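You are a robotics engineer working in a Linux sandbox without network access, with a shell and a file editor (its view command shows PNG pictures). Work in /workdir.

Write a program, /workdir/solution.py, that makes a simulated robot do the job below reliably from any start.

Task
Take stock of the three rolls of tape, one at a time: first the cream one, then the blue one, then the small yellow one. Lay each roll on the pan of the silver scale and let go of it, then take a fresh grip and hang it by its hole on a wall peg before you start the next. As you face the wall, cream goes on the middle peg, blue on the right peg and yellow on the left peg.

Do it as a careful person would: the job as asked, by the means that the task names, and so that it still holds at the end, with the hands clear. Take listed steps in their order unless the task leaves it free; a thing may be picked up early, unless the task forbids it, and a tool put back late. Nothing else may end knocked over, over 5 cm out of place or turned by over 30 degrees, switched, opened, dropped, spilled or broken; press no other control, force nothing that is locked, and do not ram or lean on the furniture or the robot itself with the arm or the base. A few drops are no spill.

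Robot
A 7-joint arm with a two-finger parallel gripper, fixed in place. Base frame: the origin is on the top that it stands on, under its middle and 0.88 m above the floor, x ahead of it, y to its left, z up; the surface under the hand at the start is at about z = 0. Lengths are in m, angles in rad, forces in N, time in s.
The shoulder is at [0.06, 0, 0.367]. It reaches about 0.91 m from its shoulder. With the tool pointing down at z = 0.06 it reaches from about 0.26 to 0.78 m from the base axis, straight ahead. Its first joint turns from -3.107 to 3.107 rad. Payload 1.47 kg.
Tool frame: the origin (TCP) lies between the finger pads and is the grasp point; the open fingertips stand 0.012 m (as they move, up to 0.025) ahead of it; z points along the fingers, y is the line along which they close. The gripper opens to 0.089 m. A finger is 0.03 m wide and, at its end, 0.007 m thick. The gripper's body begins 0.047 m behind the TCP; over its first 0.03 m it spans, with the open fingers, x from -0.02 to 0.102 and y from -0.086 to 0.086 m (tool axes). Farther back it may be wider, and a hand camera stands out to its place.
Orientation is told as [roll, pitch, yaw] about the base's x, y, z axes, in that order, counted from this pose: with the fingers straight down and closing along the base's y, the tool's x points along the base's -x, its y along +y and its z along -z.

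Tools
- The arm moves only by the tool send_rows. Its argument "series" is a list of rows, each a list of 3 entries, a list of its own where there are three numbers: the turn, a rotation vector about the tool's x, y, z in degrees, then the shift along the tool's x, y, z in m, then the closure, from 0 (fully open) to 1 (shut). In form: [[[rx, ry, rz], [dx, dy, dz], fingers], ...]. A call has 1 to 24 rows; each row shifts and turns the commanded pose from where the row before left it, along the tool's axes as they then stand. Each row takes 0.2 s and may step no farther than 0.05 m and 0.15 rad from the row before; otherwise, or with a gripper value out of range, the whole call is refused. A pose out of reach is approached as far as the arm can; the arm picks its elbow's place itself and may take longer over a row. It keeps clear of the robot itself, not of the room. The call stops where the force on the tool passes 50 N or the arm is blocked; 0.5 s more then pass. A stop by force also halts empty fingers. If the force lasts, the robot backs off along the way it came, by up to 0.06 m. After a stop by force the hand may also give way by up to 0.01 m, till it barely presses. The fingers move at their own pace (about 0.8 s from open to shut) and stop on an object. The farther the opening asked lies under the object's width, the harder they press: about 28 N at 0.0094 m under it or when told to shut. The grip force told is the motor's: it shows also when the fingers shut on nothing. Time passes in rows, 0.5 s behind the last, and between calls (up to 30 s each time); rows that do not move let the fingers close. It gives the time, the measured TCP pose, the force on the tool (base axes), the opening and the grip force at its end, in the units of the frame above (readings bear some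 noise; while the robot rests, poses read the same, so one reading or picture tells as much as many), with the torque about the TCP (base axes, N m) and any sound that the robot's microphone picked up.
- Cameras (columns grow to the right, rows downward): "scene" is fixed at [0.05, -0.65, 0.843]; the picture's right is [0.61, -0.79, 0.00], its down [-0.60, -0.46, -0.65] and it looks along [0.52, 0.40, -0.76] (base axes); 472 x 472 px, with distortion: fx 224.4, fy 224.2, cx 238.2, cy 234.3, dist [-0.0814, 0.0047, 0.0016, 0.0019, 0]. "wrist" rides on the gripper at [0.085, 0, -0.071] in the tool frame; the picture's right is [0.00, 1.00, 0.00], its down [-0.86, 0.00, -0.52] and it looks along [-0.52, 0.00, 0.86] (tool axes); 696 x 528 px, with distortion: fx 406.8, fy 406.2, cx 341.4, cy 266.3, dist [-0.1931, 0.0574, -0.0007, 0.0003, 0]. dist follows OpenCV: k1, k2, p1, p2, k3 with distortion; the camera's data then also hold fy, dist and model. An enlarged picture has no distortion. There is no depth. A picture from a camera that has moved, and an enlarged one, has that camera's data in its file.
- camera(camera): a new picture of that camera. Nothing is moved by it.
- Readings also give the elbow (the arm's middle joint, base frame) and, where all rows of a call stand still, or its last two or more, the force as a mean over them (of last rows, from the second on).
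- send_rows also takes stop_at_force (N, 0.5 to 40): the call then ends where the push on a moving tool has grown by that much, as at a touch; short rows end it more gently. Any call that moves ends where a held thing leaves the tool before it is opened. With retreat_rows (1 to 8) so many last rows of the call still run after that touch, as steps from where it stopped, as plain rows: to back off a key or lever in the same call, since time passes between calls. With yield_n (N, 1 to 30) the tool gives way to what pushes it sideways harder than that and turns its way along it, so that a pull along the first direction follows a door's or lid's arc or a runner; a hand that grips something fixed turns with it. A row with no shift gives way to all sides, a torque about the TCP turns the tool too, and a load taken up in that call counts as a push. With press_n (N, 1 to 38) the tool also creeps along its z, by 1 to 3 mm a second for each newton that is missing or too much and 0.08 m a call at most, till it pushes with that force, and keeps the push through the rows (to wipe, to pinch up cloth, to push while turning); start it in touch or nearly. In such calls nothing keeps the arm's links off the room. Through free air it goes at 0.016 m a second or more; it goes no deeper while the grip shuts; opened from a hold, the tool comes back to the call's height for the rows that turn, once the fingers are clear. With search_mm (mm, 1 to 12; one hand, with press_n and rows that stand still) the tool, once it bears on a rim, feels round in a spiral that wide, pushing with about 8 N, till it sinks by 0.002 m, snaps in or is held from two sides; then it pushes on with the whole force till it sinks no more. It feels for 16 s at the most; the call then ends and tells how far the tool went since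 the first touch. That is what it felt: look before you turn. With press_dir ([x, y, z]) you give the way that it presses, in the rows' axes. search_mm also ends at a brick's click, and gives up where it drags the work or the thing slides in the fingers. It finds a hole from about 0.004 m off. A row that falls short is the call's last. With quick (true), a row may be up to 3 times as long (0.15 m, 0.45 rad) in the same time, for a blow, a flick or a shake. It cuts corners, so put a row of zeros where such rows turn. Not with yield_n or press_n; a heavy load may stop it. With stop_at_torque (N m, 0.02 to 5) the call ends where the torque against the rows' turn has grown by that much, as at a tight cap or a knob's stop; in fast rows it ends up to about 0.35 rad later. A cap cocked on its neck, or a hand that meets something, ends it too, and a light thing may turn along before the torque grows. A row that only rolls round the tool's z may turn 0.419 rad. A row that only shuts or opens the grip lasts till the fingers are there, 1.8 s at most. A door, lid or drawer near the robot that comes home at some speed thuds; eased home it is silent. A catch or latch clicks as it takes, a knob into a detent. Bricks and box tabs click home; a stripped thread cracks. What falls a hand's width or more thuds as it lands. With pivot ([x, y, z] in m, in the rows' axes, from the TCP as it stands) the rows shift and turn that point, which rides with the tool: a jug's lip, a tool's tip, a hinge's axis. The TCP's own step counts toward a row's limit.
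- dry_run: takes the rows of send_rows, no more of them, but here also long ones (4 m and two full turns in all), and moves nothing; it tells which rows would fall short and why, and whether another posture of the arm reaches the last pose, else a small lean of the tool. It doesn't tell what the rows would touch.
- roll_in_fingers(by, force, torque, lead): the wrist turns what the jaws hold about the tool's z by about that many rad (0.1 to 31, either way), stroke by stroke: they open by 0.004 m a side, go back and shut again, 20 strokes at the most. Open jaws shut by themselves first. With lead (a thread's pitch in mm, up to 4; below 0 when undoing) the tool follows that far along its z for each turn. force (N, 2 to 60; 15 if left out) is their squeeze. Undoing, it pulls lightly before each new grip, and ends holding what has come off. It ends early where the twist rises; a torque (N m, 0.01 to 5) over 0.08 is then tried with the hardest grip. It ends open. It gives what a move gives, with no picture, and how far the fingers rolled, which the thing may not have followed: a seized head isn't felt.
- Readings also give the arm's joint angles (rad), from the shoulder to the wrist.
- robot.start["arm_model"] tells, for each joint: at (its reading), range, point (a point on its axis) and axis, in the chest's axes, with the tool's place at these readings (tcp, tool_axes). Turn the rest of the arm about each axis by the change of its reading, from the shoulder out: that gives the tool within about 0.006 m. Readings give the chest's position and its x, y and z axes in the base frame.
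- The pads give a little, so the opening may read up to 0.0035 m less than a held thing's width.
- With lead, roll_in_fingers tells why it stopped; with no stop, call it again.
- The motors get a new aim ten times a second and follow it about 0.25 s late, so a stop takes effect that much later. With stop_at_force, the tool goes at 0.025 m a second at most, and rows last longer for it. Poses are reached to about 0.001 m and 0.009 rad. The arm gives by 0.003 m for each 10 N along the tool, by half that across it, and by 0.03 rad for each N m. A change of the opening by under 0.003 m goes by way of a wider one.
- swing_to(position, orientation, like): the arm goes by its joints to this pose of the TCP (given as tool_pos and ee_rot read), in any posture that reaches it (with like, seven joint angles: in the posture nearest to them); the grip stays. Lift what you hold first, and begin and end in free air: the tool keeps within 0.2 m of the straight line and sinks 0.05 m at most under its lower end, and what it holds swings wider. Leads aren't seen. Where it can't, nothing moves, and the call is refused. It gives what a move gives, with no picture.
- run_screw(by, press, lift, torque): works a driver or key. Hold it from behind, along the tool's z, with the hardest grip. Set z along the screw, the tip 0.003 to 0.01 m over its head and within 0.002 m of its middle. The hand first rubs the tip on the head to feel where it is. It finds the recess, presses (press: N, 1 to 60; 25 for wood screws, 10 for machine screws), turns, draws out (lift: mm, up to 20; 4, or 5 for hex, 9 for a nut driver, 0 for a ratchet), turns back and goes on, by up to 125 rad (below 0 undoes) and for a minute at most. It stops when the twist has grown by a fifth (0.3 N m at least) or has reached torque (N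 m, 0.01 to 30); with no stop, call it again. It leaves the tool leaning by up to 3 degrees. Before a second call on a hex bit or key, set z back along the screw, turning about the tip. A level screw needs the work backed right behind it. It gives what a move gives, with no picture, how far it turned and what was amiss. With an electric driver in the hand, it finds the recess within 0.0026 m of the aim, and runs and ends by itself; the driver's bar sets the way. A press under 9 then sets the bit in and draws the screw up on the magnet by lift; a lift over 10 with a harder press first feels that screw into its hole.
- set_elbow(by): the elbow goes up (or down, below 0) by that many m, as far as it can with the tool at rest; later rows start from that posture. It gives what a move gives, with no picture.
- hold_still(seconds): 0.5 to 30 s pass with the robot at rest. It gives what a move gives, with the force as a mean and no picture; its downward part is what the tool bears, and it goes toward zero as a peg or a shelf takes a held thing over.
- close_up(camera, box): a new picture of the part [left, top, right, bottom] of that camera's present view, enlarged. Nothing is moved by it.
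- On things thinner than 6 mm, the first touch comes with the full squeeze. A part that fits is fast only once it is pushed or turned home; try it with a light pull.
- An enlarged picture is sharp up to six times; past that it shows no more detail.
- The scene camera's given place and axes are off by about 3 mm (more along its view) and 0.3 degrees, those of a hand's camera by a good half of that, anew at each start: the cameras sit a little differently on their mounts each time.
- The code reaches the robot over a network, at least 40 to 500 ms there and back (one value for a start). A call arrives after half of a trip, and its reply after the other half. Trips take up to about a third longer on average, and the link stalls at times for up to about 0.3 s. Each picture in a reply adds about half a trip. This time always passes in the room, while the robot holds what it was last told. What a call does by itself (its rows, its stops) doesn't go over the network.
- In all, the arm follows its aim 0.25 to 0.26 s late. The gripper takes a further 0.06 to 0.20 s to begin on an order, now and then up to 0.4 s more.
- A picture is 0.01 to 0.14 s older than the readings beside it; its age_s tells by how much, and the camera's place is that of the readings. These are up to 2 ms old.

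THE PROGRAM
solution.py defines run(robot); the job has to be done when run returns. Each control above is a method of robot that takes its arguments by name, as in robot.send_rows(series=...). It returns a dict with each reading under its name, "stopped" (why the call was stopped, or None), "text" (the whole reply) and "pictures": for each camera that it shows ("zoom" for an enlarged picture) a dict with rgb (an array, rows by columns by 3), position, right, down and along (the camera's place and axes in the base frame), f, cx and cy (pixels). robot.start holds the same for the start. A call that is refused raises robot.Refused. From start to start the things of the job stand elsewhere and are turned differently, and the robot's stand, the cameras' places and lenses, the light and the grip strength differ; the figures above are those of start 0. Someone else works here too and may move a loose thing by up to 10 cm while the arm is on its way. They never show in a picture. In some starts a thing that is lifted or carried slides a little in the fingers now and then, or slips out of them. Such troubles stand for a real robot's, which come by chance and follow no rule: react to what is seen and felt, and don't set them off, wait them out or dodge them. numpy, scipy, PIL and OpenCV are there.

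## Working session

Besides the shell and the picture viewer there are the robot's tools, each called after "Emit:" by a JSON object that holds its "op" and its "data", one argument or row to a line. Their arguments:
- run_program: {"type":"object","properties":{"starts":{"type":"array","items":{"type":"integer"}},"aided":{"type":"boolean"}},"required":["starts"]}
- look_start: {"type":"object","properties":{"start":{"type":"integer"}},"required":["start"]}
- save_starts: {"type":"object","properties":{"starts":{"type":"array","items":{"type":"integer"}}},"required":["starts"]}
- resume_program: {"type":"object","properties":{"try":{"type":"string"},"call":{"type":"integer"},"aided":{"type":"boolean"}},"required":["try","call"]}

Start 0 reads:
t: 0.0
tool_pos: [0.3787, -0.0988, 0.5863]
ee_rot: [-0.002, 0.0, 0.0]
wrist_force: [0.0, -0.2, 0.1]
moment: [0.02, 0.04, 0.01]
grip_width: 0.0888
grip_force: 0.1
joint angles: [-0.787, -0.37, 0.333, 1.618, 0.122, 1.871, 2.704]
elbow: [0.0296, 0.0546, 0.6563]
chest position: [0.0, 0.0002, 0.3668]
chest axes: [[1.0, 0.0, 0.0], [0.0, 1.0, 0.0], [0.0, 0.0, 1.0]]
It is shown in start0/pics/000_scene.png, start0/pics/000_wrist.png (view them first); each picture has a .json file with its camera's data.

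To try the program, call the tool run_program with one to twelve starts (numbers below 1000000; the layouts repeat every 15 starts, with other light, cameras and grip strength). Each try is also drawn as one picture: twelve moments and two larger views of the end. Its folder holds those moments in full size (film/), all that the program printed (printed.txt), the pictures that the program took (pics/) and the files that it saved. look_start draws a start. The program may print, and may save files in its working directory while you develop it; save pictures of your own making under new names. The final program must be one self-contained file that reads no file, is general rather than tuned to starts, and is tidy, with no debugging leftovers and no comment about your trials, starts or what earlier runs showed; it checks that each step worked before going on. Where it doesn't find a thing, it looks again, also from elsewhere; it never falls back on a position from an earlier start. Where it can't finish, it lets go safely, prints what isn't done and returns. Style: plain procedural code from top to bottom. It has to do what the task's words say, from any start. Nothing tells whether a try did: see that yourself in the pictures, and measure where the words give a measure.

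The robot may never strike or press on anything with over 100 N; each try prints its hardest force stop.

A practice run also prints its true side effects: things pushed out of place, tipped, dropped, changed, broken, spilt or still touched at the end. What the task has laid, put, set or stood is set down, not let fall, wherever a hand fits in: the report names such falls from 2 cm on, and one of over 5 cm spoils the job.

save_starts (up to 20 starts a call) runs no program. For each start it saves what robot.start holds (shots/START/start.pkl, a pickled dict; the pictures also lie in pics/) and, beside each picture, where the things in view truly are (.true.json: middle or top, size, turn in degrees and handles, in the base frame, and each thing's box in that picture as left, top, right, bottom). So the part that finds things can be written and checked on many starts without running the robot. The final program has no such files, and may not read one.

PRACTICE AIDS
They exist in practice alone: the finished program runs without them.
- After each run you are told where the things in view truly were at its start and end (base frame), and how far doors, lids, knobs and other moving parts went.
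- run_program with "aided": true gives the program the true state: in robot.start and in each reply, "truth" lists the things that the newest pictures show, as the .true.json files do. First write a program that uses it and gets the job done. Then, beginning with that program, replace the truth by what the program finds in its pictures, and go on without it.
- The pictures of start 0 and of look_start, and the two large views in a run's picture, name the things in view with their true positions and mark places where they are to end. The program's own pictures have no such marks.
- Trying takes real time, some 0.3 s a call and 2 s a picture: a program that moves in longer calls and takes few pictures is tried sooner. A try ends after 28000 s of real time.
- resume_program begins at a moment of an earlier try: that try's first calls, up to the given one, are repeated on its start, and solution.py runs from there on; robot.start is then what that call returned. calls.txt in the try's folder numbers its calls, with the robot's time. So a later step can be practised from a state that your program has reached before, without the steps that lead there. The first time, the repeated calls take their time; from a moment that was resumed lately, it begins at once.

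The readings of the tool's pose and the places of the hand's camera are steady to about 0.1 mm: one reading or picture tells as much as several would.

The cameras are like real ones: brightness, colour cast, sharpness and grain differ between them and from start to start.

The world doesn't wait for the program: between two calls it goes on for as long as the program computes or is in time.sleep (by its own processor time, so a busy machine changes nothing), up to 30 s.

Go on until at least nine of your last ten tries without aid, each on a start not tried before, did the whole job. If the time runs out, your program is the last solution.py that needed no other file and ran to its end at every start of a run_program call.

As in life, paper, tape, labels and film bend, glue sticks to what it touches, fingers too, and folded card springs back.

```bash
cd /workdir; ls -laR . | head -50; cat start0/pics/*.json; nproc; python3 -V
```

```text
.:
total 16
drwxr-xr-x  4 agent agent 4096 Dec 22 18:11 .
drwxr-xr-x 22 root  root  4096 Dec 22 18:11 ..
drwxr-xr-x  2 agent agent 4096 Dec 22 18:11 pics
drwxr-xr-x  3 agent agent 4096 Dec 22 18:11 start0

./pics:
total 8
drwxr-xr-x 2 agent agent 4096 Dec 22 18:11 .
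drwxr-xr-x 4 agent agent 4096 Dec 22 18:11 ..

./start0:
total 12
drwxr-xr-x 3 agent agent 4096 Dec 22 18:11 .
drwxr-xr-x 4 agent agent 4096 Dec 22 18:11 ..
drwxr-xr-x 2 agent agent 4096 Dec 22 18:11 pics

./start0/pics:
total 664
drwxr-xr-x 2 agent agent   4096 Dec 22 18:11 .
drwxr-xr-x 3 agent agent   4096 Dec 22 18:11 ..
-rw-r--r-- 1 agent agent    272 Jan  1  1970 000_scene.json
-rw-r--r-- 1 agent agent 271475 Jan  1  1970 000_scene.png
-rw-r--r-- 1 agent agent    277 Jan  1  1970 000_wrist.json
-rw-r--r-- 1 agent agent 386261 Jan  1  1970 000_wrist.png
{"position": [0.05, -0.65, 0.843], "right": [0.6114, -0.7913, 0.0], "down": [-0.5988, -0.4627, -0.6537], "along": [0.5173, 0.3997, -0.7568], "f": 224.4, "cx": 238.2, "cy": 234.3, "fy": 224.2, "dist": [-0.0814, 0.0047, 0.0016, 0.0019, 0], "model": "radial", "age_s": 0.043}{"position": [0.2929, -0.0981, 0.6585], "right": [-0.0023, 1.0, -0.0036], "down": [0.8559, 0.0039, 0.5171], "along": [0.5171, -0.0019, -0.8559], "f": 406.8, "cx": 341.4, "cy": 266.3, "fy": 406.2, "dist": [-0.1931, 0.0574, -0.0007, 0.0003, 0], "model": "radial", "age_s": 0.026}2
Python 3.13.15
```

View /workdir/start0/pics/000_scene.png

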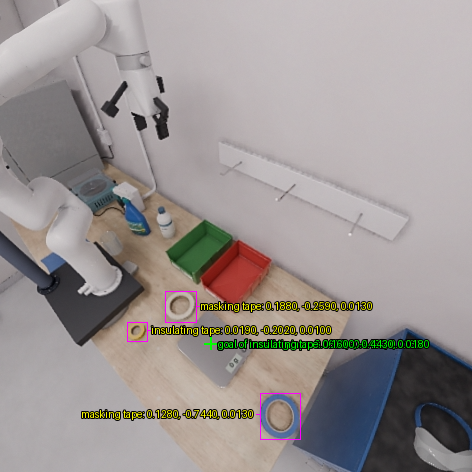

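View /workdir/start0/pics/000_wrist.png

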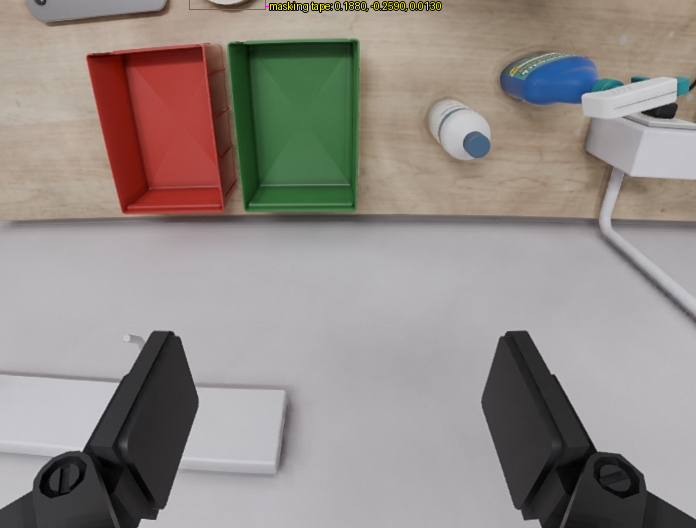

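Emit:
{"op": "save_starts", "data": {
  "starts": [0,1,2,3,4,5,6,7,8,9,10,11,12,13,14]
}}

```text
shots/0: start.pkl, pics/000_scene.true.json, pics/000_wrist.true.json
shots/1: start.pkl, pics/000_scene.true.json, pics/000_wrist.true.json
shots/2: start.pkl, pics/000_scene.true.json, pics/000_wrist.true.json
shots/3: start.pkl, pics/000_scene.true.json, pics/000_wrist.true.json
shots/4: start.pkl, pics/000_scene.true.json, pics/000_wrist.true.json
shots/5: start.pkl, pics/000_scene.true.json, pics/000_wrist.true.json
shots/6: start.pkl, pics/000_scene.true.json, pics/000_wrist.true.json
shots/7: start.pkl, pics/000_scene.true.json, pics/000_wrist.true.json
shots/8: start.pkl, pics/000_scene.true.json, pics/000_wrist.true.json
shots/9: start.pkl, pics/000_scene.true.json, pics/000_wrist.true.json
shots/10: start.pkl, pics/000_scene.true.json, pics/000_wrist.true.json
shots/11: start.pkl, pics/000_scene.true.json, pics/000_wrist.true.json
shots/12: start.pkl, pics/000_scene.true.json, pics/000_wrist.true.json
shots/13: start.pkl, pics/000_scene.true.json, pics/000_wrist.true.json
shots/14: start.pkl, pics/000_scene.true.json, pics/000_wrist.true.json
```

Emit:
{"op": "look_start", "data": {
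  "start": 1
}}

```text
t: 0.0
tool_pos: [0.0706, 0.385, 0.57]
ee_rot: [0.0, 0.0, 0.0]
wrist_force: [0.0, 0.2, 0.3]
moment: [-0.01, 0.04, 0.02]
grip_width: 0.0888
grip_force: 0.1
joint angles: [1.4, -0.202, 0.117, 1.545, 0.024, 1.798, -1.621]
elbow: [0.0547, -0.0063, 0.6644]
chest position: [0.0, -0.0001, 0.3669]
chest axes: [[1.0, 0.0004, 0.0], [-0.0004, 1.0, 0.0], [0.0, 0.0, 1.0]]
pictures: runs/002_start1/pics/000_scene.png, runs/002_start1/pics/000_wrist.png
```

```bash
cd /workdir; ls -R shots/0 runs; cat shots/0/pics/*.true.json; python3 -c "
import pickle
d=pickle.load(open('shots/0/start.pkl','rb'))
for k,v in d.items():
    if k=='pictures':
        for c,p in v.items(): print(c,{a:(b if a!='rgb' else b.shape) for a,b in p.items()})
    else: print(k,v)
"
python3 -c "
from PIL import Image
for j in range(2):
  im=Image.new('RGB',(472*4,472*2))
  for i in range(8):
    s=j*8+i
    if s<15: im.paste(Image.open(f'shots/{s}/pics/000_scene.png'),(472*(i%4),472*(i//4)))
  im.save(f'/tmp/m{j}.png')
"
```

```text
runs:
002_start1

runs/002_start1:
pics

runs/002_start1/pics:
000_scene.json
000_scene.png
000_wrist.json
000_wrist.png

shots/0:
pics
start.pkl

shots/0/pics:
000_scene.json
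000_scene.png
000_scene.true.json
000_wrist.json
000_wrist.png
000_wrist.true.json
{"time_s": 0.0, "things": [{"name": "masking tape", "centre": [0.188, -0.259, 0.013], "size": [0.112, 0.112, 0.025], "yaw": 6.0, "tilt": 0, "foot_top_z": [0.0, 0.025], "box": [165, 291, 196, 322]}, {"name": "parts scale pan", "top": [0.16, -0.443, 0.018], "size": [0.146, 0.14], "yaw": 0.0}, {"name": "middle wall peg", "top": [0.53, -0.45, 0.443], "size": [0.016, 0.08], "yaw": -90.0}, {"name": "masking tape", "centre": [0.128, -0.744, 0.013], "size": [0.112, 0.112, 0.025], "yaw": -142.0, "tilt": 0, "foot_top_z": [0.0, 0.025], "box": [260, 393, 300, 439]}, {"name": "right wall peg", "top": [0.53, -0.65, 0.443], "size": [0.016, 0.08], "yaw": -90.0}, {"name": "insulating tape", "centre": [0.019, -0.202, 0.01], "size": [0.062, 0.062, 0.019], "yaw": 47.0, "tilt": 0, "foot_top_z": [0.0, 0.019], "box": [127, 322, 147, 341]}, {"name": "left wall peg", "top": [0.53, -0.25, 0.443], "size": [0.016, 0.08], "yaw": -90.0}]}{"time_s": 0.0, "things": [{"name": "masking tape", "centre": [0.188, -0.259, 0.013], "size": [0.112, 0.112, 0.025], "yaw": 6.0, "tilt": 0, "foot_top_z": [0.0, 0.025], "box": [189, -21, 265, 9]}, {"name": "parts scale pan", "top": [0.16, -0.443, 0.018], "size": [0.146, 0.14], "yaw": 0.0}, {"name": "middle wall peg", "top": [0.53, -0.45, 0.443], "size": [0.016, 0.08], "yaw": -90.0}, {"name": "masking tape", "centre": [0.128, -0.744, 0.013], "size": [0.112, 0.112, 0.025], "yaw": -142.0, "tilt": 0, "foot_top_z": [0.0, 0.025]}, {"name": "right wall peg", "top": [0.53, -0.65, 0.443], "size": [0.016, 0.08], "yaw": -90.0}, {"name": "insulating tape", "centre": [0.019, -0.202, 0.01], "size": [0.062, 0.062, 0.019], "yaw": 47.0, "tilt": 0, "foot_top_z": [0.0, 0.019]}, {"name": "left wall peg", "top":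 [0.53, -0.25, 0.443], "size": [0.016, 0.08], "yaw": -90.0}]}stopped None
text t: 0.0
tool_pos: [0.3787, -0.0988, 0.5863]
ee_rot: [-0.002, 0.0, 0.0]
wrist_force: [0.0, -0.2, 0.1]
moment: [0.02, 0.04, 0.01]
grip_width: 0.0888
grip_force: 0.1
joint angles: [-0.787, -0.37, 0.333, 1.618, 0.122, 1.871, 2.704]
elbow: [0.0296, 0.0546, 0.6563]
chest position: [0.0, 0.0002, 0.3668]
chest axes: [[1.0, 0.0, 0.0], [0.0, 1.0, 0.0], [0.0, 0.0, 1.0]]
t 0.0
tool_pos [0.3787, -0.0988, 0.5863]
ee_rot [-0.002, 0.0, 0.0]
wrist_force [0.0, -0.2, 0.1]
moment [0.02, 0.04, 0.01]
grip_width 0.0888
grip_force 0.1
joint angles [-0.787, -0.37, 0.333, 1.618, 0.122, 1.871, 2.704]
elbow [0.0296, 0.0546, 0.6563]
chest position [0.0, 0.0002, 0.3668]
chest axes [[1.0, 0.0, 0.0], [0.0, 1.0, 0.0], [0.0, 0.0, 1.0]]
scene {'position': array([ 0.05 , -0.65 ,  0.843]), 'right': array([ 0.6114, -0.7913,  0.    ]), 'down': array([-0.5988, -0.4627, -0.6537]), 'along': array([ 0.5173,  0.3997, -0.7568]), 'f': 224.4, 'cx': 238.2, 'cy': 234.3, 'fy': 224.2, 'dist': array([-0.0814,  0.0047,  0.0016,  0.0019,  0.    ]), 'model': 'radial', 'age_s': 0.043, 'rgb': (472, 472, 3)}
wrist {'position': array([ 0.2929, -0.0981,  0.6585]), 'right': array([-0.0023,  1.    , -0.0036]), 'down': array([0.8559, 0.0039, 0.5171]), 'along': array([ 0.5171, -0.0019, -0.8559]), 'f': 406.8, 'cx': 341.4, 'cy': 266.3, 'fy': 406.2, 'dist': array([-0.1931,  0.0574, -0.0007,  0.0003,  0.    ]), 'model': 'radial', 'age_s': 0.026, 'rgb': (528, 696, 3)}
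arm_model {'at': [-0.78784, -0.37018, 0.33423, 1.61862, 0.12252, 1.87064, 2.70317], 'range': [[-3.05433, 3.05433], [-2.02458, 2.05949], [-3.05433, 3.05433], [-0.05236, 3.15905], [-3.05433, 3.05433], [-1.65806, 3.10669], [-3.05433, 3.05433]], 'point': [[0.06, 0.0, 0.0], [0.06, 0.0, 0.0], [-0.0148, 0.0751, 0.2732], [0.0301, 0.0545, 0.2911], [0.3097, -0.0657, 0.4662], [0.3097, -0.0657, 0.4662], [0.3786, -0.0982, 0.3693]], 'axis': [[0.0, 0.0, 1.0], [0.7088, 0.7054, 0.0], [-0.2552, 0.2564, 0.9323], [0.454, 0.8831, -0.1186], [0.8649, -0.4048, 0.2967], [0.4244, 0.9055, -0.0019], [0.0006, -0.0023, -1.0]], 'slides': [False, False, False, False, False, False, False], 'tcp': [0.3787, -0.0986, 0.2195], 'tool_axes': [[-1.0, -0.0002, -0.0006], [-0.0002, 1.0, -0.0023], [0.0006, -0.0023, -1.0]]}
```

View /tmp/m0.png

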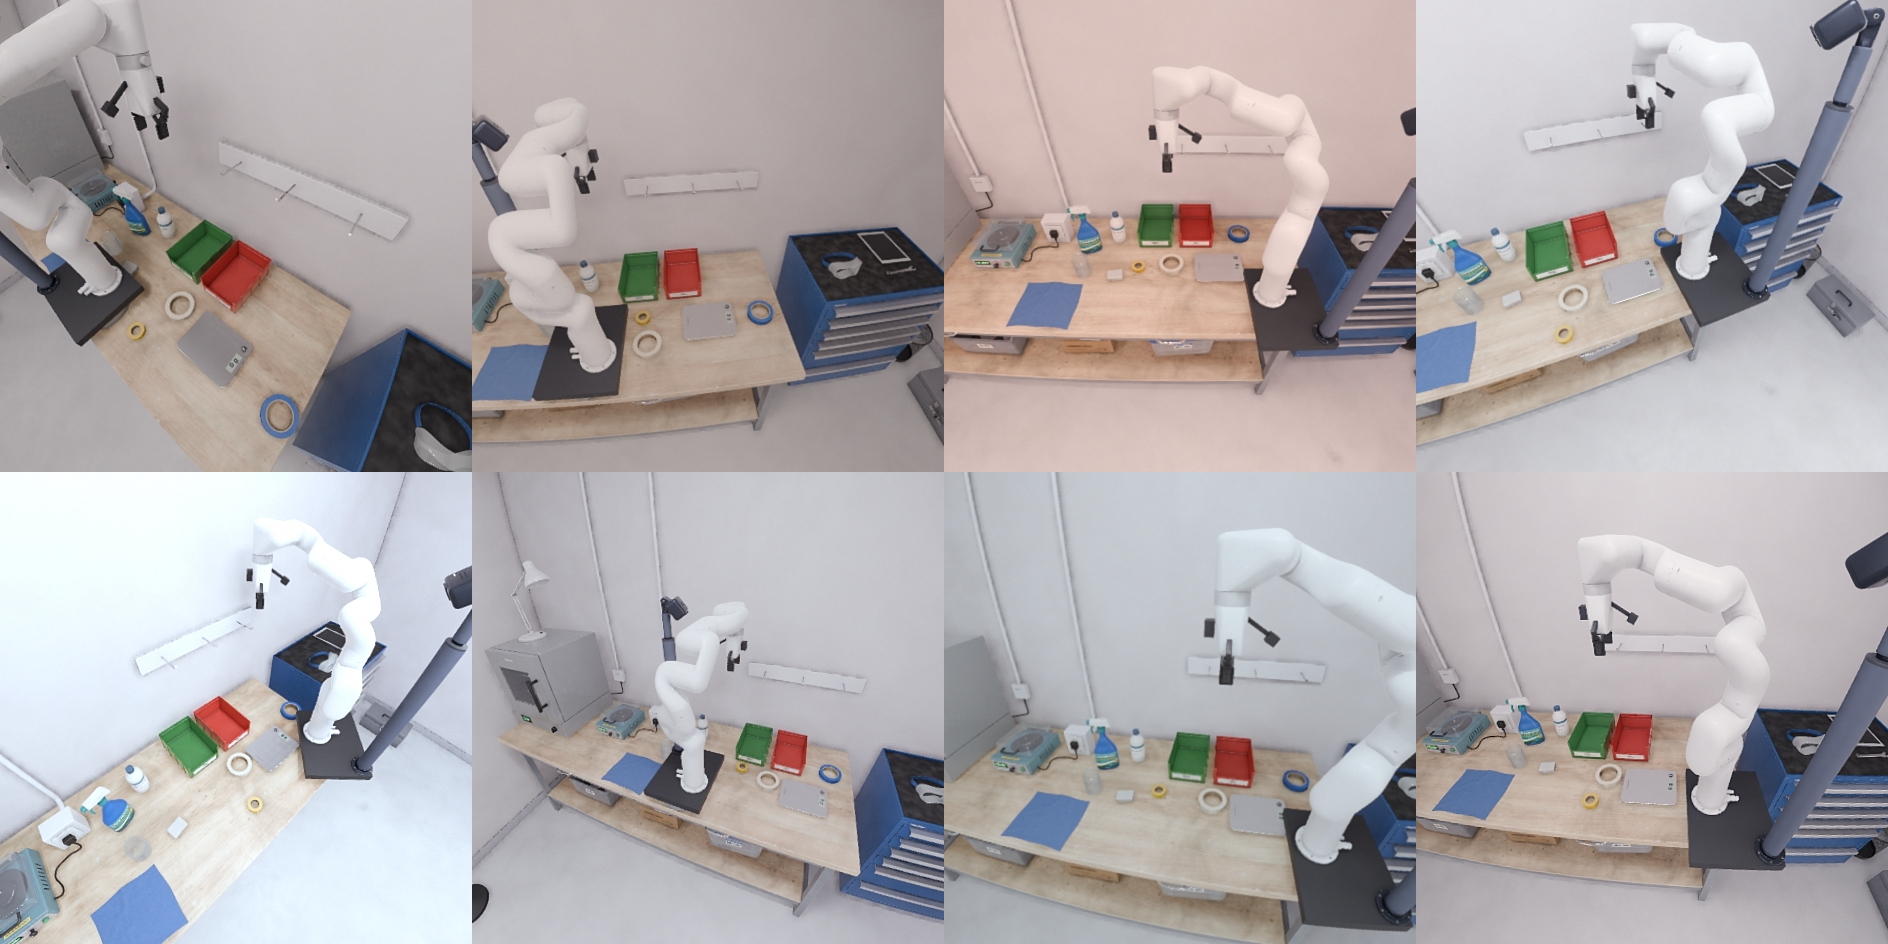

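View /tmp/m1.png

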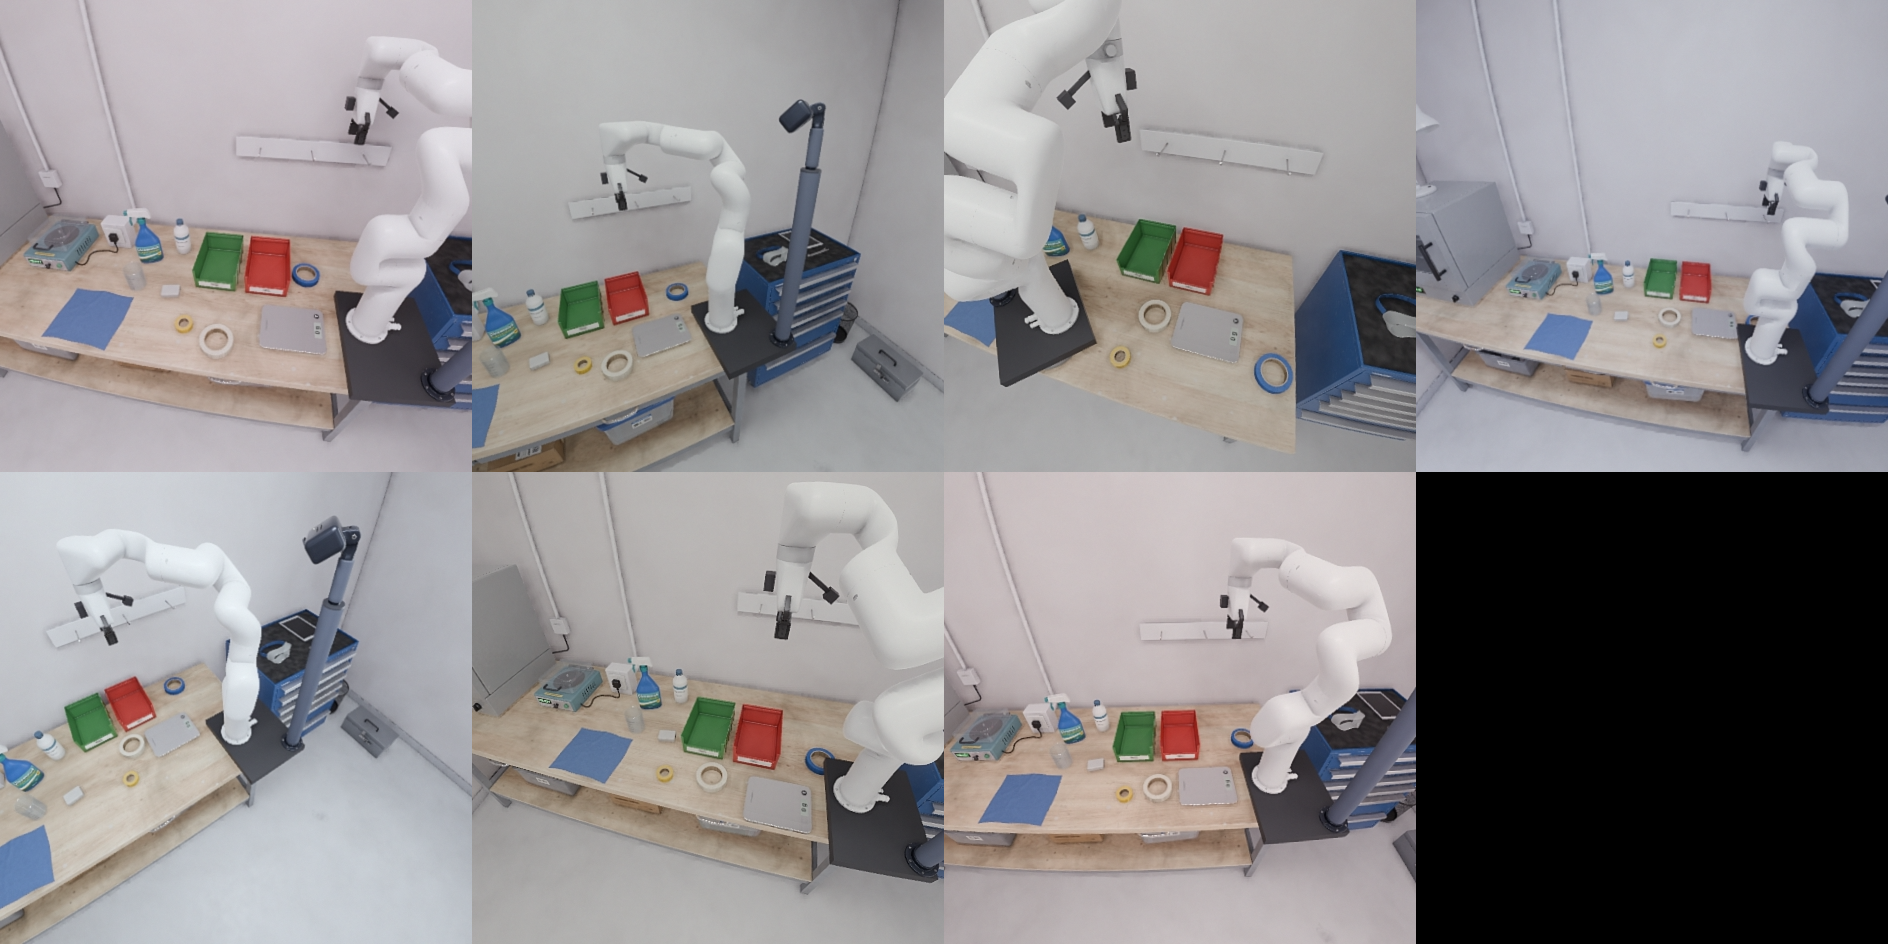

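```bash
cd /workdir; python3 -c "
import pickle,json,numpy as np
for s in range(15):
    d=pickle.load(open(f'shots/{s}/start.pkl','rb'))
    print('==',s,d['tool_pos'],d['ee_rot'],d['joint angles'],d['chest position'],'scene',d['scene']['position'],d['scene']['f'],d['scene']['rgb'].shape,d['wrist']['rgb'].shape,d['wrist']['f'])
    seen={}
    for c in ['scene','wrist']:
      for t in json.load(open(f'shots/{s}/pics/000_{c}.true.json'))['things']:
        seen[(t['name'],tuple(t.get('centre',t.get('top'))))]=t
    for k,t in seen.items(): print('   ',k,t['size'],t['yaw'],t.get('foot_top_z',''),'r=%.2f'%np.hypot(k[1][0]-.06,k[1][1]))
"
python3 -c "
from PIL import Image
for j in range(2):
  im=Image.new('RGB',(522*4,396*2))
  for i in range(8):
    s=j*8+i
    if s<15: im.paste(Image.open(f'shots/{s}/pics/000_wrist.png').resize((522,396)),(522*(i%4),396*(i//4)))
  im.save(f'/tmp/w{j}.png')
"
```

```text
Traceback (most recent call last):
  File "<string>", line 5, in <module>
    print('==',s,d['tool_pos'],d['ee_rot'],d['joint angles'],d['chest position'],'scene',d['scene']['position'],d['scene']['f'],d['scene']['rgb'].shape,d['wrist']['rgb'].shape,d['wrist']['f'])
                                                                                         ~^^^^^^^^^
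KeyError: 'scene'
```

View /tmp/w0.png

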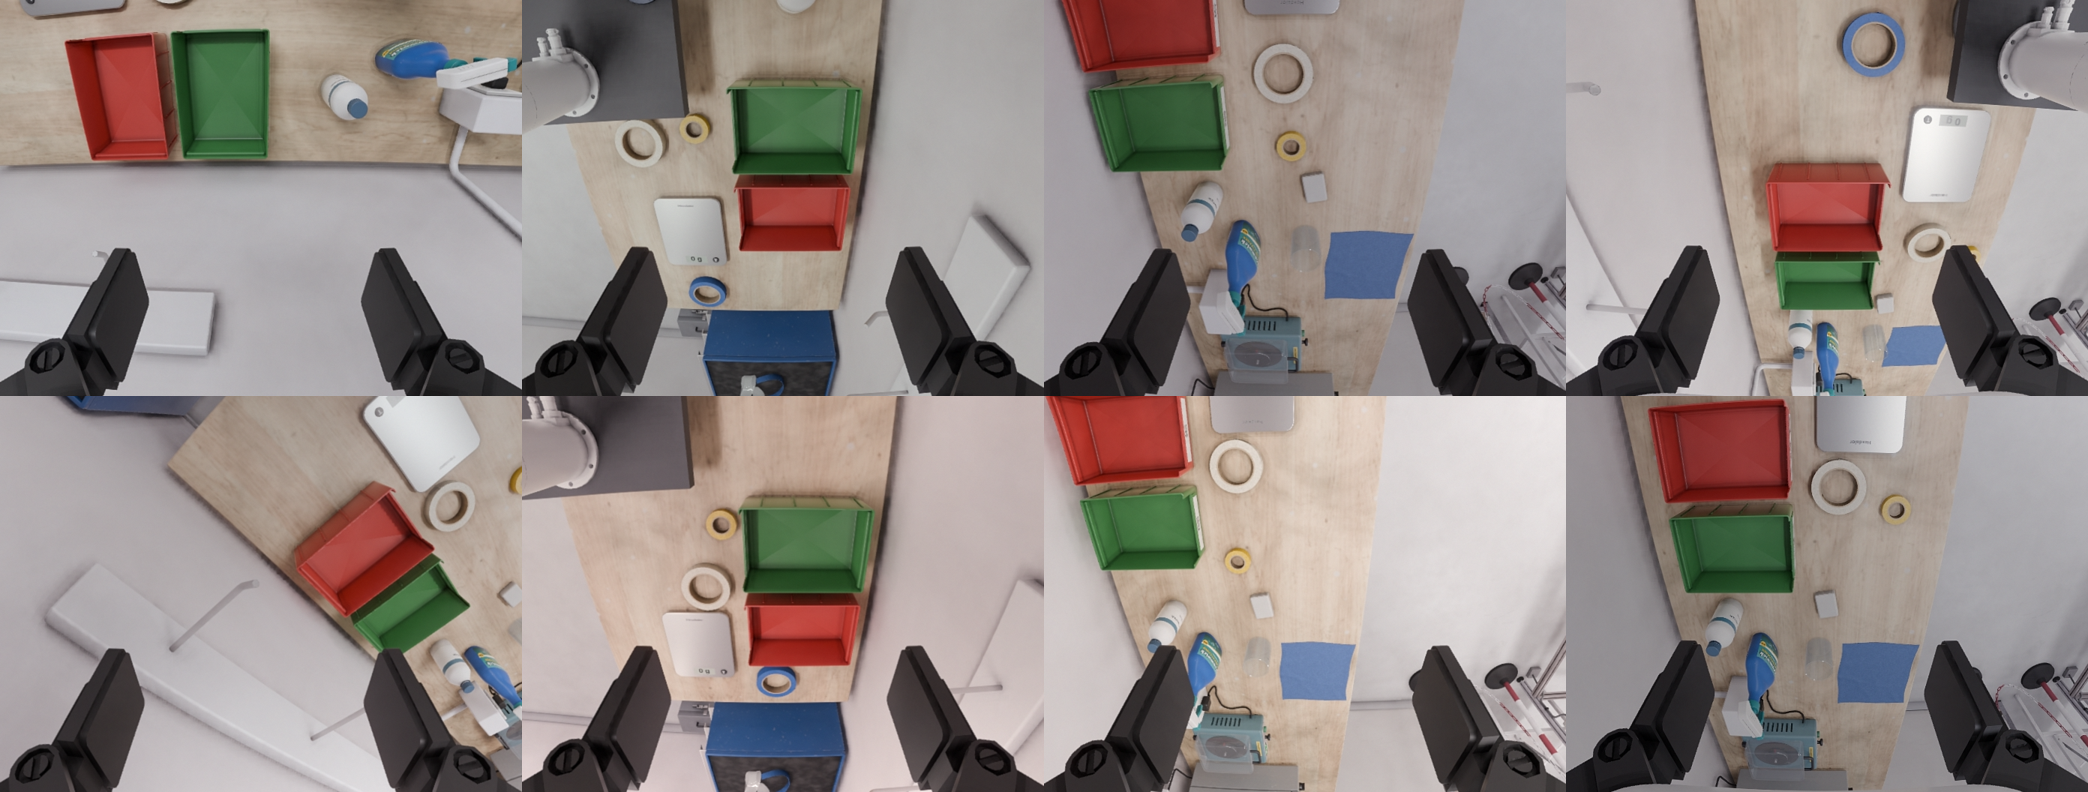

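```bash
cd /workdir; python3 -c "
import pickle,json,numpy as np
for s in range(15):
    d=pickle.load(open(f'shots/{s}/start.pkl','rb'))
    P=d['pictures']
    print('==',s,d['tool_pos'],d['ee_rot'],d['joint angles'],d['chest position'],'scene',P['scene']['position'],P['scene']['f'],P['scene']['rgb'].shape,P['wrist']['rgb'].shape,P['wrist']['f'])
    seen={}
    for c in ['scene','wrist']:
      for t in json.load(open(f'shots/{s}/pics/000_{c}.true.json'))['things']:
        seen[(t['name'],tuple(t.get('centre',t.get('top'))))]=t
    for k,t in seen.items(): print('   ',k,t['size'],t['yaw'],t.get('foot_top_z',''),'r=%.2f'%np.hypot(k[1][0]-.06,k[1][1]))
"
```

```text
== 0 [0.3787, -0.0988, 0.5863] [-0.002, 0.0, 0.0] [-0.787, -0.37, 0.333, 1.618, 0.122, 1.871, 2.704] [0.0, 0.0002, 0.3668] scene [ 0.05  -0.65   0.843] 224.4 (472, 472, 3) (528, 696, 3) 406.8
    ('masking tape', (0.188, -0.259, 0.013)) [0.112, 0.112, 0.025] 6.0 [0.0, 0.025] r=0.29
    ('parts scale pan', (0.16, -0.443, 0.018)) [0.146, 0.14] 0.0  r=0.45
    ('middle wall peg', (0.53, -0.45, 0.443)) [0.016, 0.08] -90.0  r=0.65
    ('masking tape', (0.128, -0.744, 0.013)) [0.112, 0.112, 0.025] -142.0 [0.0, 0.025] r=0.75
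    ('right wall peg', (0.53, -0.65, 0.443)) [0.016, 0.08] -90.0  r=0.80
    ('insulating tape', (0.019, -0.202, 0.01)) [0.062, 0.062, 0.019] 47.0 [0.0, 0.019] r=0.21
    ('left wall peg', (0.53, -0.25, 0.443)) [0.016, 0.08] -90.0  r=0.53
== 1 [0.0706, 0.385, 0.57] [0.0, 0.0, 0.0] [1.4, -0.202, 0.117, 1.545, 0.024, 1.798, -1.621] [0.0, -0.0001, 0.3669] scene [ 0.4   -0.5    1.003] 268.5 (472, 472, 3) (528, 696, 3) 406.8
    ('masking tape', (0.216, 0.076, 0.013)) [0.112, 0.112, 0.025] 136.0 [0.0, 0.025] r=0.17
    ('parts scale pan', (0.453, 0.16, 0.018)) [0.146, 0.14] 90.0  r=0.42
    ('middle wall peg', (0.45, 0.53, 0.443)) [0.016, 0.08] 0.0  r=0.66
    ('masking tape', (0.697, 0.171, 0.013)) [0.112, 0.112, 0.025] 162.0 [0.0, 0.025] r=0.66
    ('right wall peg', (0.65, 0.53, 0.443)) [0.016, 0.08] 0.0  r=0.79
    ('insulating tape', (0.189, 0.206, 0.01)) [0.062, 0.062, 0.019] -98.0 [0.0, 0.019] r=0.24
    ('left wall peg', (0.25, 0.53, 0.443)) [0.016, 0.08] 0.0  r=0.56
    ('lid', (-0.07, 0.415, 0.164)) [0.03, 0.03, 0.016] 0.0 [0.156, 0.172] r=0.43
== 2 [0.4466, -0.1985, 0.5558] [0.0, 0.0, 0.0] [-0.574, -0.054, 0.096, 1.436, 0.005, 1.759, 2.663] [-0.0, -0.0001, 0.3672] scene [0.4   0.65  1.003] 283.9 (472, 472, 3) (528, 696, 3) 406.8
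    ('masking tape', (0.448, -0.23, 0.013)) [0.112, 0.112, 0.025] 171.0 [0.0, 0.025] r=0.45
    ('parts scale pan', (0.248, -0.213, 0.018)) [0.146, 0.14] -90.0  r=0.28
    ('middle wall peg', (0.2, -0.53, 0.443)) [0.016, 0.08] 180.0  r=0.55
    ('masking tape', (0.104, -0.443, 0.013)) [0.112, 0.112, 0.025] 36.0 [0.0, 0.025] r=0.45
    ('right wall peg', (0.0, -0.53, 0.443)) [0.016, 0.08] 180.0  r=0.53
    ('insulating tape', (0.6, -0.217, 0.01)) [0.062, 0.062, 0.019] 53.0 [0.0, 0.019] r=0.58
    ('left wall peg', (0.4, -0.53, 0.443)) [0.016, 0.08] 180.0  r=0.63
== 3 [0.1121, -0.352, 0.5343] [0.0, 0.0, 0.0] [-1.529, -0.347, 0.077, 1.789, 0.026, 1.698, 1.689] [-0.0001, 0.0, 0.3669] scene [0.4   0.5   0.843] 246.3 (472, 472, 3) (528, 696, 3) 406.8
    ('masking tape', (0.516, -0.081, 0.013)) [0.112, 0.112, 0.025] -155.0 [0.0, 0.025] r=0.46
    ('parts scale pan', (0.298, -0.086, 0.018)) [0.146, 0.14] -90.0  r=0.25
    ('middle wall peg', (0.25, -0.53, 0.443)) [0.016, 0.08] 180.0  r=0.56
    ('masking tape', (0.057, -0.26, 0.013)) [0.112, 0.112, 0.025] -95.0 [0.0, 0.025] r=0.26
    ('insulating tape', (0.57, 0.049, 0.01)) [0.062, 0.062, 0.019] 170.0 [0.0, 0.019] r=0.51
    ('left wall peg', (0.45, -0.53, 0.443)) [0.016, 0.08] 180.0  r=0.66
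== 4 [0.3513, -0.3015, 0.5765] [0.0, 0.0, 0.0] [-0.232, -0.086, -0.524, 1.391, -0.044, 1.824, 2.375] [0.0002, 0.0002, 0.3669] scene [0.4   0.65  1.003] 238.1 (472, 472, 3) (528, 696, 3) 406.8
    ('masking tape', (0.415, 0.132, 0.013)) [0.112, 0.112, 0.025] -45.0 [0.0, 0.025] r=0.38
    ('parts scale pan', (0.272, 0.046, 0.018)) [0.146, 0.14] -45.0  r=0.22
    ('middle wall peg', (0.552, -0.198, 0.443)) [0.016, 0.08] -135.0  r=0.53
    ('masking tape', (0.144, -0.205, 0.013)) [0.112, 0.112, 0.025] 3.0 [0.0, 0.025] r=0.22
    ('right wall peg', (0.41, -0.339, 0.443)) [0.016, 0.08] -135.0  r=0.49
    ('insulating tape', (0.345, 0.31, 0.01)) [0.062, 0.062, 0.019] 140.0 [0.0, 0.019] r=0.42
    ('left wall peg', (0.693, -0.056, 0.443)) [0.016, 0.08] -135.0  r=0.64
== 5 [0.1221, 0.365, 0.5483] [0.0, 0.002, 0.0] [1.253, -0.284, 0.113, 1.689, 0.033, 1.735, -1.773] [-0.0001, 0.0002, 0.3669] scene [ 0.4   -0.65   1.003] 238.2 (472, 472, 3) (528, 696, 3) 406.8
    ('masking tape', (0.379, 0.2, 0.013)) [0.112, 0.112, 0.025] 90.0 [0.0, 0.025] r=0.38
    ('parts scale pan', (0.541, 0.16, 0.018)) [0.146, 0.14] 90.0  r=0.51
    ('middle wall peg', (0.45, 0.53, 0.443)) [0.016, 0.08] 0.0  r=0.66
    ('masking tape', (0.686, 0.36, 0.013)) [0.112, 0.112, 0.025] 161.0 [0.0, 0.025] r=0.72
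    ('right wall peg', (0.65, 0.53, 0.443)) [0.016, 0.08] 0.0  r=0.79
    ('insulating tape', (0.231, 0.248, 0.01)) [0.062, 0.062, 0.019] 86.0 [0.0, 0.019] r=0.30
    ('left wall peg', (0.25, 0.53, 0.443)) [0.016, 0.08] 0.0  r=0.56
== 6 [0.3868, -0.0609, 0.6255] [0.0, 0.0, 0.0] [-0.744, -0.295, 0.393, 1.419, 0.122, 1.995, 2.826] [0.0001, -0.0001, 0.3671] scene [0.4   0.5   0.843] 251.5 (472, 472, 3) (528, 696, 3) 406.8
    ('masking tape', (0.391, -0.2, 0.013)) [0.112, 0.112, 0.025] -90.0 [0.0, 0.025] r=0.39
    ('parts scale pan', (0.229, -0.16, 0.018)) [0.146, 0.14] -90.0  r=0.23
    ('middle wall peg', (0.25, -0.53, 0.443)) [0.016, 0.08] -180.0  r=0.56
    ('masking tape', (0.028, -0.363, 0.013)) [0.112, 0.112, 0.025] -75.0 [0.0, 0.025] r=0.36
    ('right wall peg', (0.05, -0.53, 0.443)) [0.016, 0.08] -180.0  r=0.53
    ('insulating tape', (0.618, -0.217, 0.01)) [0.062, 0.062, 0.019] -78.0 [0.0, 0.019] r=0.60
    ('left wall peg', (0.45, -0.53, 0.443)) [0.016, 0.08] -180.0  r=0.66
== 7 [0.4188, -0.1802, 0.5811] [0.0, 0.0, 0.0] [-0.829, -0.134, 0.316, 1.435, 0.044, 1.834, 2.637] [0.0002, -0.0, 0.367] scene [0.22  0.5   0.843] 236.7 (472, 472, 3) (528, 696, 3) 406.8
    ('masking tape', (0.46, -0.143, 0.013)) [0.112, 0.112, 0.025] -90.0 [0.0, 0.025] r=0.42
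    ('parts scale pan', (0.298, -0.103, 0.018)) [0.146, 0.14] -90.0  r=0.26
    ('middle wall peg', (0.25, -0.53, 0.443)) [0.016, 0.08] 180.0  r=0.56
    ('right wall peg', (0.05, -0.53, 0.443)) [0.016, 0.08] 180.0  r=0.53
    ('insulating tape', (0.507, -0.018, 0.01)) [0.062, 0.062, 0.019] -152.0 [0.0, 0.019] r=0.45
    ('left wall peg', (0.45, -0.53, 0.443)) [0.016, 0.08] 180.0  r=0.66
== 8 [0.1304, -0.4126, 0.5501] [0.0, 0.0, 0.0] [-1.477, -0.119, 0.066, 1.524, 0.009, 1.737, 1.733] [-0.0001, -0.0001, 0.3671] scene [0.4   0.5   0.843] 264.8 (472, 472, 3) (528, 696, 3) 406.8
    ('masking tape', (0.531, 0.065, 0.013)) [0.112, 0.112, 0.025] 2.0 [0.0, 0.025] r=0.48
    ('parts scale pan', (0.298, -0.016, 0.018)) [0.146, 0.14] -90.0  r=0.24
    ('middle wall peg', (0.25, -0.48, 0.443)) [0.016, 0.08] 180.0  r=0.52
    ('masking tape', (0.221, -0.272, 0.013)) [0.112, 0.112, 0.025] 176.0 [0.0, 0.025] r=0.32
    ('right wall peg', (0.05, -0.48, 0.443)) [0.016, 0.08] 180.0  r=0.48
    ('insulating tape', (0.657, 0.018, 0.01)) [0.062, 0.062, 0.019] 98.0 [0.0, 0.019] r=0.60
    ('left wall peg', (0.45, -0.48, 0.443)) [0.016, 0.08] 180.0  r=0.62
== 9 [0.3363, -0.298, 0.5365] [0.0, 0.0, 0.0] [-0.524, -0.185, -0.255, 1.625, -0.045, 1.695, 2.361] [-0.0002, -0.0, 0.3669] scene [0.4   0.65  0.843] 253.4 (472, 472, 3) (528, 696, 3) 406.8
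    ('masking tape', (0.468, -0.034, 0.013)) [0.112, 0.112, 0.025] 95.0 [0.0, 0.025] r=0.41
    ('parts scale pan', (0.298, -0.114, 0.018)) [0.146, 0.14] -90.0  r=0.26
    ('middle wall peg', (0.25, -0.53, 0.443)) [0.016, 0.08] -180.0  r=0.56
    ('masking tape', (0.133, -0.349, 0.013)) [0.112, 0.112, 0.025] -122.0 [0.0, 0.025] r=0.36
    ('right wall peg', (0.05, -0.53, 0.443)) [0.016, 0.08] -180.0  r=0.53
    ('insulating tape', (0.59, -0.084, 0.01)) [0.062, 0.062, 0.019] -107.0 [0.0, 0.019] r=0.54
    ('left wall peg', (0.45, -0.53, 0.443)) [0.016, 0.08] -180.0  r=0.66
== 10 [0.375, 0.0696, 0.6006] [0.0, 0.0, 0.0] [1.566, -0.621, -0.717, 1.546, -0.445, 2.047, -2.409] [0.0001, -0.0, 0.3671] scene [ 0.22  -0.5    0.843] 252.4 (472, 472, 3) (528, 696, 3) 406.8
    ('masking tape', (0.342, -0.108, 0.013)) [0.112, 0.112, 0.025] -57.0 [0.0, 0.025] r=0.30
    ('parts scale pan', (0.46, -0.233, 0.018)) [0.146, 0.14] 45.0  r=0.46
    ('middle wall peg', (0.693, 0.056, 0.443)) [0.016, 0.08] -45.0  r=0.64
    ('masking tape', (0.568, -0.46, 0.013)) [0.112, 0.112, 0.025] 8.0 [0.0, 0.025] r=0.69
    ('right wall peg', (0.834, -0.085, 0.443)) [0.016, 0.08] -45.0  r=0.78
    ('insulating tape', (0.183, -0.18, 0.01)) [0.062, 0.062, 0.019] -84.0 [0.0, 0.019] r=0.22
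    ('left wall peg', (0.552, 0.198, 0.443)) [0.016, 0.08] -45.0  r=0.53
== 11 [0.05, -0.3885, 0.5667] [0.0, 0.0, 0.0] [-1.648, -0.195, 0.042, 1.552, 0.009, 1.785, 1.538] [0.0001, -0.0001, 0.367] scene [0.4   0.65  1.003] 241.5 (472, 472, 3) (528, 696, 3) 406.8
    ('masking tape', (0.453, -0.194, 0.013)) [0.112, 0.112, 0.025] 171.0 [0.0, 0.025] r=0.44
    ('parts scale pan', (0.248, -0.193, 0.018)) [0.146, 0.14] -90.0  r=0.27
    ('middle wall peg', (0.2, -0.53, 0.443)) [0.016, 0.08] 180.0  r=0.55
    ('masking tape', (0.014, -0.21, 0.013)) [0.112, 0.112, 0.025] 35.0 [0.0, 0.025] r=0.21
    ('right wall peg', (0.0, -0.53, 0.443)) [0.016, 0.08] 180.0  r=0.53
    ('insulating tape', (0.485, -0.051, 0.01)) [0.062, 0.062, 0.019] -128.0 [0.0, 0.019] r=0.43
    ('left wall peg', (0.4, -0.53, 0.443)) [0.016, 0.08] 180.0  r=0.63
== 12 [0.3529, -0.2996, 0.5427] [0.0, 0.0, 0.0] [-0.527, -0.133, -0.239, 1.557, -0.031, 1.712, 2.372] [-0.0002, -0.0, 0.3669] scene [0.4   0.5   1.003] 253.7 (472, 472, 3) (528, 696, 3) 406.8
    ('masking tape', (0.46, -0.252, 0.013)) [0.112, 0.112, 0.025] -90.0 [0.0, 0.025] r=0.47
    ('parts scale pan', (0.298, -0.212, 0.018)) [0.146, 0.14] -90.0  r=0.32
    ('middle wall peg', (0.25, -0.53, 0.443)) [0.016, 0.08] -180.0  r=0.56
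    ('masking tape', (0.135, -0.488, 0.013)) [0.112, 0.112, 0.025] 102.0 [0.0, 0.025] r=0.49
    ('right wall peg', (0.05, -0.53, 0.443)) [0.016, 0.08] -180.0  r=0.53
    ('insulating tape', (0.521, -0.104, 0.01)) [0.062, 0.062, 0.019] 37.0 [0.0, 0.019] r=0.47
    ('left wall peg', (0.45, -0.53, 0.443)) [0.016, 0.08] -180.0  r=0.66
== 13 [0.3731, -0.119, 0.5678] [0.0, 0.0, 0.0] [-1.957, -0.82, 0.759, 1.642, 0.613, 2.072, 2.084] [0.0002, -0.0, 0.367] scene [0.4   0.5   0.843] 263.5 (472, 472, 3) (528, 696, 3) 406.8
    ('masking tape', (0.522, -0.015, 0.013)) [0.112, 0.112, 0.025] -96.0 [0.0, 0.025] r=0.46
    ('parts scale pan', (0.298, 0.032, 0.018)) [0.146, 0.14] -90.0  r=0.24
    ('middle wall peg', (0.25, -0.53, 0.443)) [0.016, 0.08] 180.0  r=0.56
    ('masking tape', (0.129, -0.181, 0.013)) [0.112, 0.112, 0.025] -20.0 [0.0, 0.025] r=0.19
    ('insulating tape', (0.694, 0.011, 0.01)) [0.062, 0.062, 0.019] 5.0 [0.0, 0.019] r=0.63
    ('left wall peg', (0.45, -0.53, 0.443)) [0.016, 0.08] 180.0  r=0.66
== 14 [0.1832, -0.3097, 0.5426] [0.0, 0.0, 0.0] [-1.326, -0.41, 0.093, 1.813, 0.037, 1.737, 1.908] [-0.0001, -0.0, 0.3671] scene [0.4   0.5   0.843] 237.8 (472, 472, 3) (528, 696, 3) 406.8
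    ('masking tape', (0.475, -0.04, 0.013)) [0.112, 0.112, 0.025] 175.0 [0.0, 0.025] r=0.42
    ('parts scale pan', (0.298, -0.043, 0.018)) [0.146, 0.14] -90.0  r=0.24
    ('middle wall peg', (0.25, -0.53, 0.443)) [0.016, 0.08] -180.0  r=0.56
    ('masking tape', (0.073, -0.295, 0.013)) [0.112, 0.112, 0.025] 146.0 [0.0, 0.025] r=0.30
    ('right wall peg', (0.05, -0.53, 0.443)) [0.016, 0.08] -180.0  r=0.53
    ('insulating tape', (0.604, -0.017, 0.01)) [0.062, 0.062, 0.019] -2.0 [0.0, 0.019] r=0.54
    ('left wall peg', (0.45, -0.53, 0.443)) [0.016, 0.08] -180.0  r=0.66
```

```bash
cd /workdir; cat > solution.py <<'EOF'
import numpy as np, pickle
def run(robot):
    print(robot.start.keys())
    if 'truth' in robot.start: print(robot.start['truth'])
    for box in ([0,0,236,236],[236,0,472,236],[0,236,236,472],[236,236,472,472],[118,118,354,354]):
        r=robot.close_up(camera='scene',box=box)
        print({k:v for k,v in r.items() if k not in('pictures','truth')})
        for c,p in r['pictures'].items(): print(c,{a:(b if a!='rgb' else b.shape) for a,b in p.items()})
    r=robot.dry_run(series=[[[0,0,0],[0,0,0.3],0],[[0,0,0],[0,0,0.2],0],[[0,0,0],[0.3,0,0],0]])
    print(r)
    r=robot.send_rows(series=[[[0,0,0],[0.02,0,0],0.5]]*3)
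    print({k:v for k,v in r.items() if k not in('pictures','truth')}, r['pictures'].keys())
    r=robot.camera(camera='wrist')
    print({k:v for k,v in r.items() if k not in('pictures','truth')}, r['pictures'].keys())
    print([m for m in dir(robot) if not m.startswith('_')])
EOF
```

```text
(no output)
```

Emit:
{"op": "run_program", "data": {
  "starts": [2],
  "aided": true
}}

```text
start 2: the program ran to its end; ended at 2 s after 8 calls; force stops 0; side effects: none; picture: runs/003_start2/film.png
truly, at the start (base frame, m): masking tape middle [0.448, -0.23, 0.013], turned 171.0 degrees; parts scale pan top [0.248, -0.213, 0.018], turned -90.0 degrees; middle wall peg top [0.2, -0.53, 0.443], turned 180.0 degrees; masking tape middle [0.104, -0.443, 0.013], turned 36.0 degrees; right wall peg top [0.0, -0.53, 0.443], turned 180.0 degrees; insulating tape middle [0.6, -0.217, 0.01], turned 53.0 degrees; left wall peg top [0.4, -0.53, 0.443], turned 180.0 degrees
truly, at the end (base frame, m): masking tape middle [0.448, -0.23, 0.013], turned 171.0 degrees; parts scale pan top [0.248, -0.213, 0.018], turned -90.0 degrees; middle wall peg top [0.2, -0.53, 0.443], turned 180.0 degrees; masking tape middle [0.104, -0.443, 0.013], turned 36.0 degrees; right wall peg top [0.0, -0.53, 0.443], turned 180.0 degrees; insulating tape middle [0.6, -0.217, 0.01], turned 53.0 degrees; left wall peg top [0.4, -0.53, 0.443], turned 180.0 degrees
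    , -0.0037,  0.    ]), 'down': array([-0.0025,  0.6713, -0.7411]), 'along': array([ 0.0027, -0.7411, -0.6713]), 'f': 497.8, 'cx': 5.4, 'cy': -2.7, 'age_s': 0.052, 'rgb': (472, 472, 3)}
{'stopped': None, 'text': '1.93 times; it has an f, cx and cy of its own', '1.93 times; it has an f, cx and cy of its own': ''}
zoom {'position': array([0.4  , 0.65 , 1.003]), 'right': array([-1.    , -0.0037,  0.    ]), 'down': array([-0.0025,  0.6713, -0.7411]), 'along': array([ 0.0027, -0.7411, -0.6713]), 'f': 549.3, 'cx': 241.2, 'cy': 233.1, 'age_s': 0.046, 'rgb': (472, 472, 3)}
{'stopped': None, 'text': 'every row is in reach', 'every row is in reach': '', 'truth': [{'name': 'masking tape', 'centre': [0.448, -0.23, 0.013], 'size': [0.112, 0.112, 0.025], 'yaw': 171.0, 'tilt': 0, 'foot_top_z': [0.0, 0.025]}, {'name': 'parts scale pan', 'top': [0.248, -0.213, 0.018], 'size': [0.146, 0.14], 'yaw': -90.0}, {'name': 'middle wall peg', 'top': [0.2, -0.53, 0.443], 'size': [0.016, 0.08], 'yaw': 180.0}, {'name': 'masking tape', 'centre': [0.104, -0.443, 0.013], 'size': [0.112, 0.112, 0.025], 'yaw': 36.0, 'tilt': 0, 'foot_top_z': [0.0, 0.025]}, {'name': 'right wall peg', 'top': [0.0, -0.53, 0.443], 'size': [0.016, 0.08], 'yaw': 180.0}, {'name': 'insulating tape', 'centre': [0.6, -0.217, 0.01], 'size': [0.062, 0.062, 0.019], 'yaw': 53.0, 'tilt': 0, 'foot_top_z': [0.0, 0.019]}, {'name': 'left wall peg', 'top': [0.4, -0.53, 0.443], 'size': [0.016, 0.08], 'yaw': 180.0}], 'pictures': {}}
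{'stopped': None, 'text': "t: 2.1\ntool_pos: [0.3874, -0.1981, 0.5557]\nee_rot: [0.0, 0.0, 0.0]\nwrist_force: [0.7, 0.5, -0.1]\nmoment: [0.01, 0.01, 0.04]\ngrip_width: 0.0439\ngrip_force: 0.1\njoint angles: [-0.602, -0.232, 0.045, 1.62, 0.01, 1.754, 2.587]\nelbow: [0.0456, 0.0113, 0.6625]\njoints allow a turn about the tool's z of: [0.524, -5.76]\nchest position: [-0.0, -0.0001, 0.3672]\nchest axes: [[1.0, 0.0, 0.0], [0.0, 1.0, 0.0], [0.0, 0.0, 1.0]]", 't': 2.1, 'tool_pos': [0.3874, -0.1981, 0.5557], 'ee_rot': [0.0, 0.0, 0.0], 'wrist_force': [0.7, 0.5, -0.1], 'moment': [0.01, 0.01, 0.04], 'grip_width': 0.0439, 'grip_force': 0.1, 'joint angles': [-0.602, -0.232, 0.045, 1.62, 0.01, 1.754, 2.587], 'elbow': [0.0456, 0.0113, 0.6625], "joints allow a turn about the tool's z of": [0.524, -5.76], 'chest position': [-0.0, -0.0001, 0.3672], 'chest axes': [[1.0, 0.0, 0.0], [0.0, 1.0, 0.0], [0.0, 0.0, 1.0]]} dict_keys([])
{'stopped': None, 'text': 'taken', 'taken': ''} dict_keys(['wrist'])
['Refused', 'start']
```

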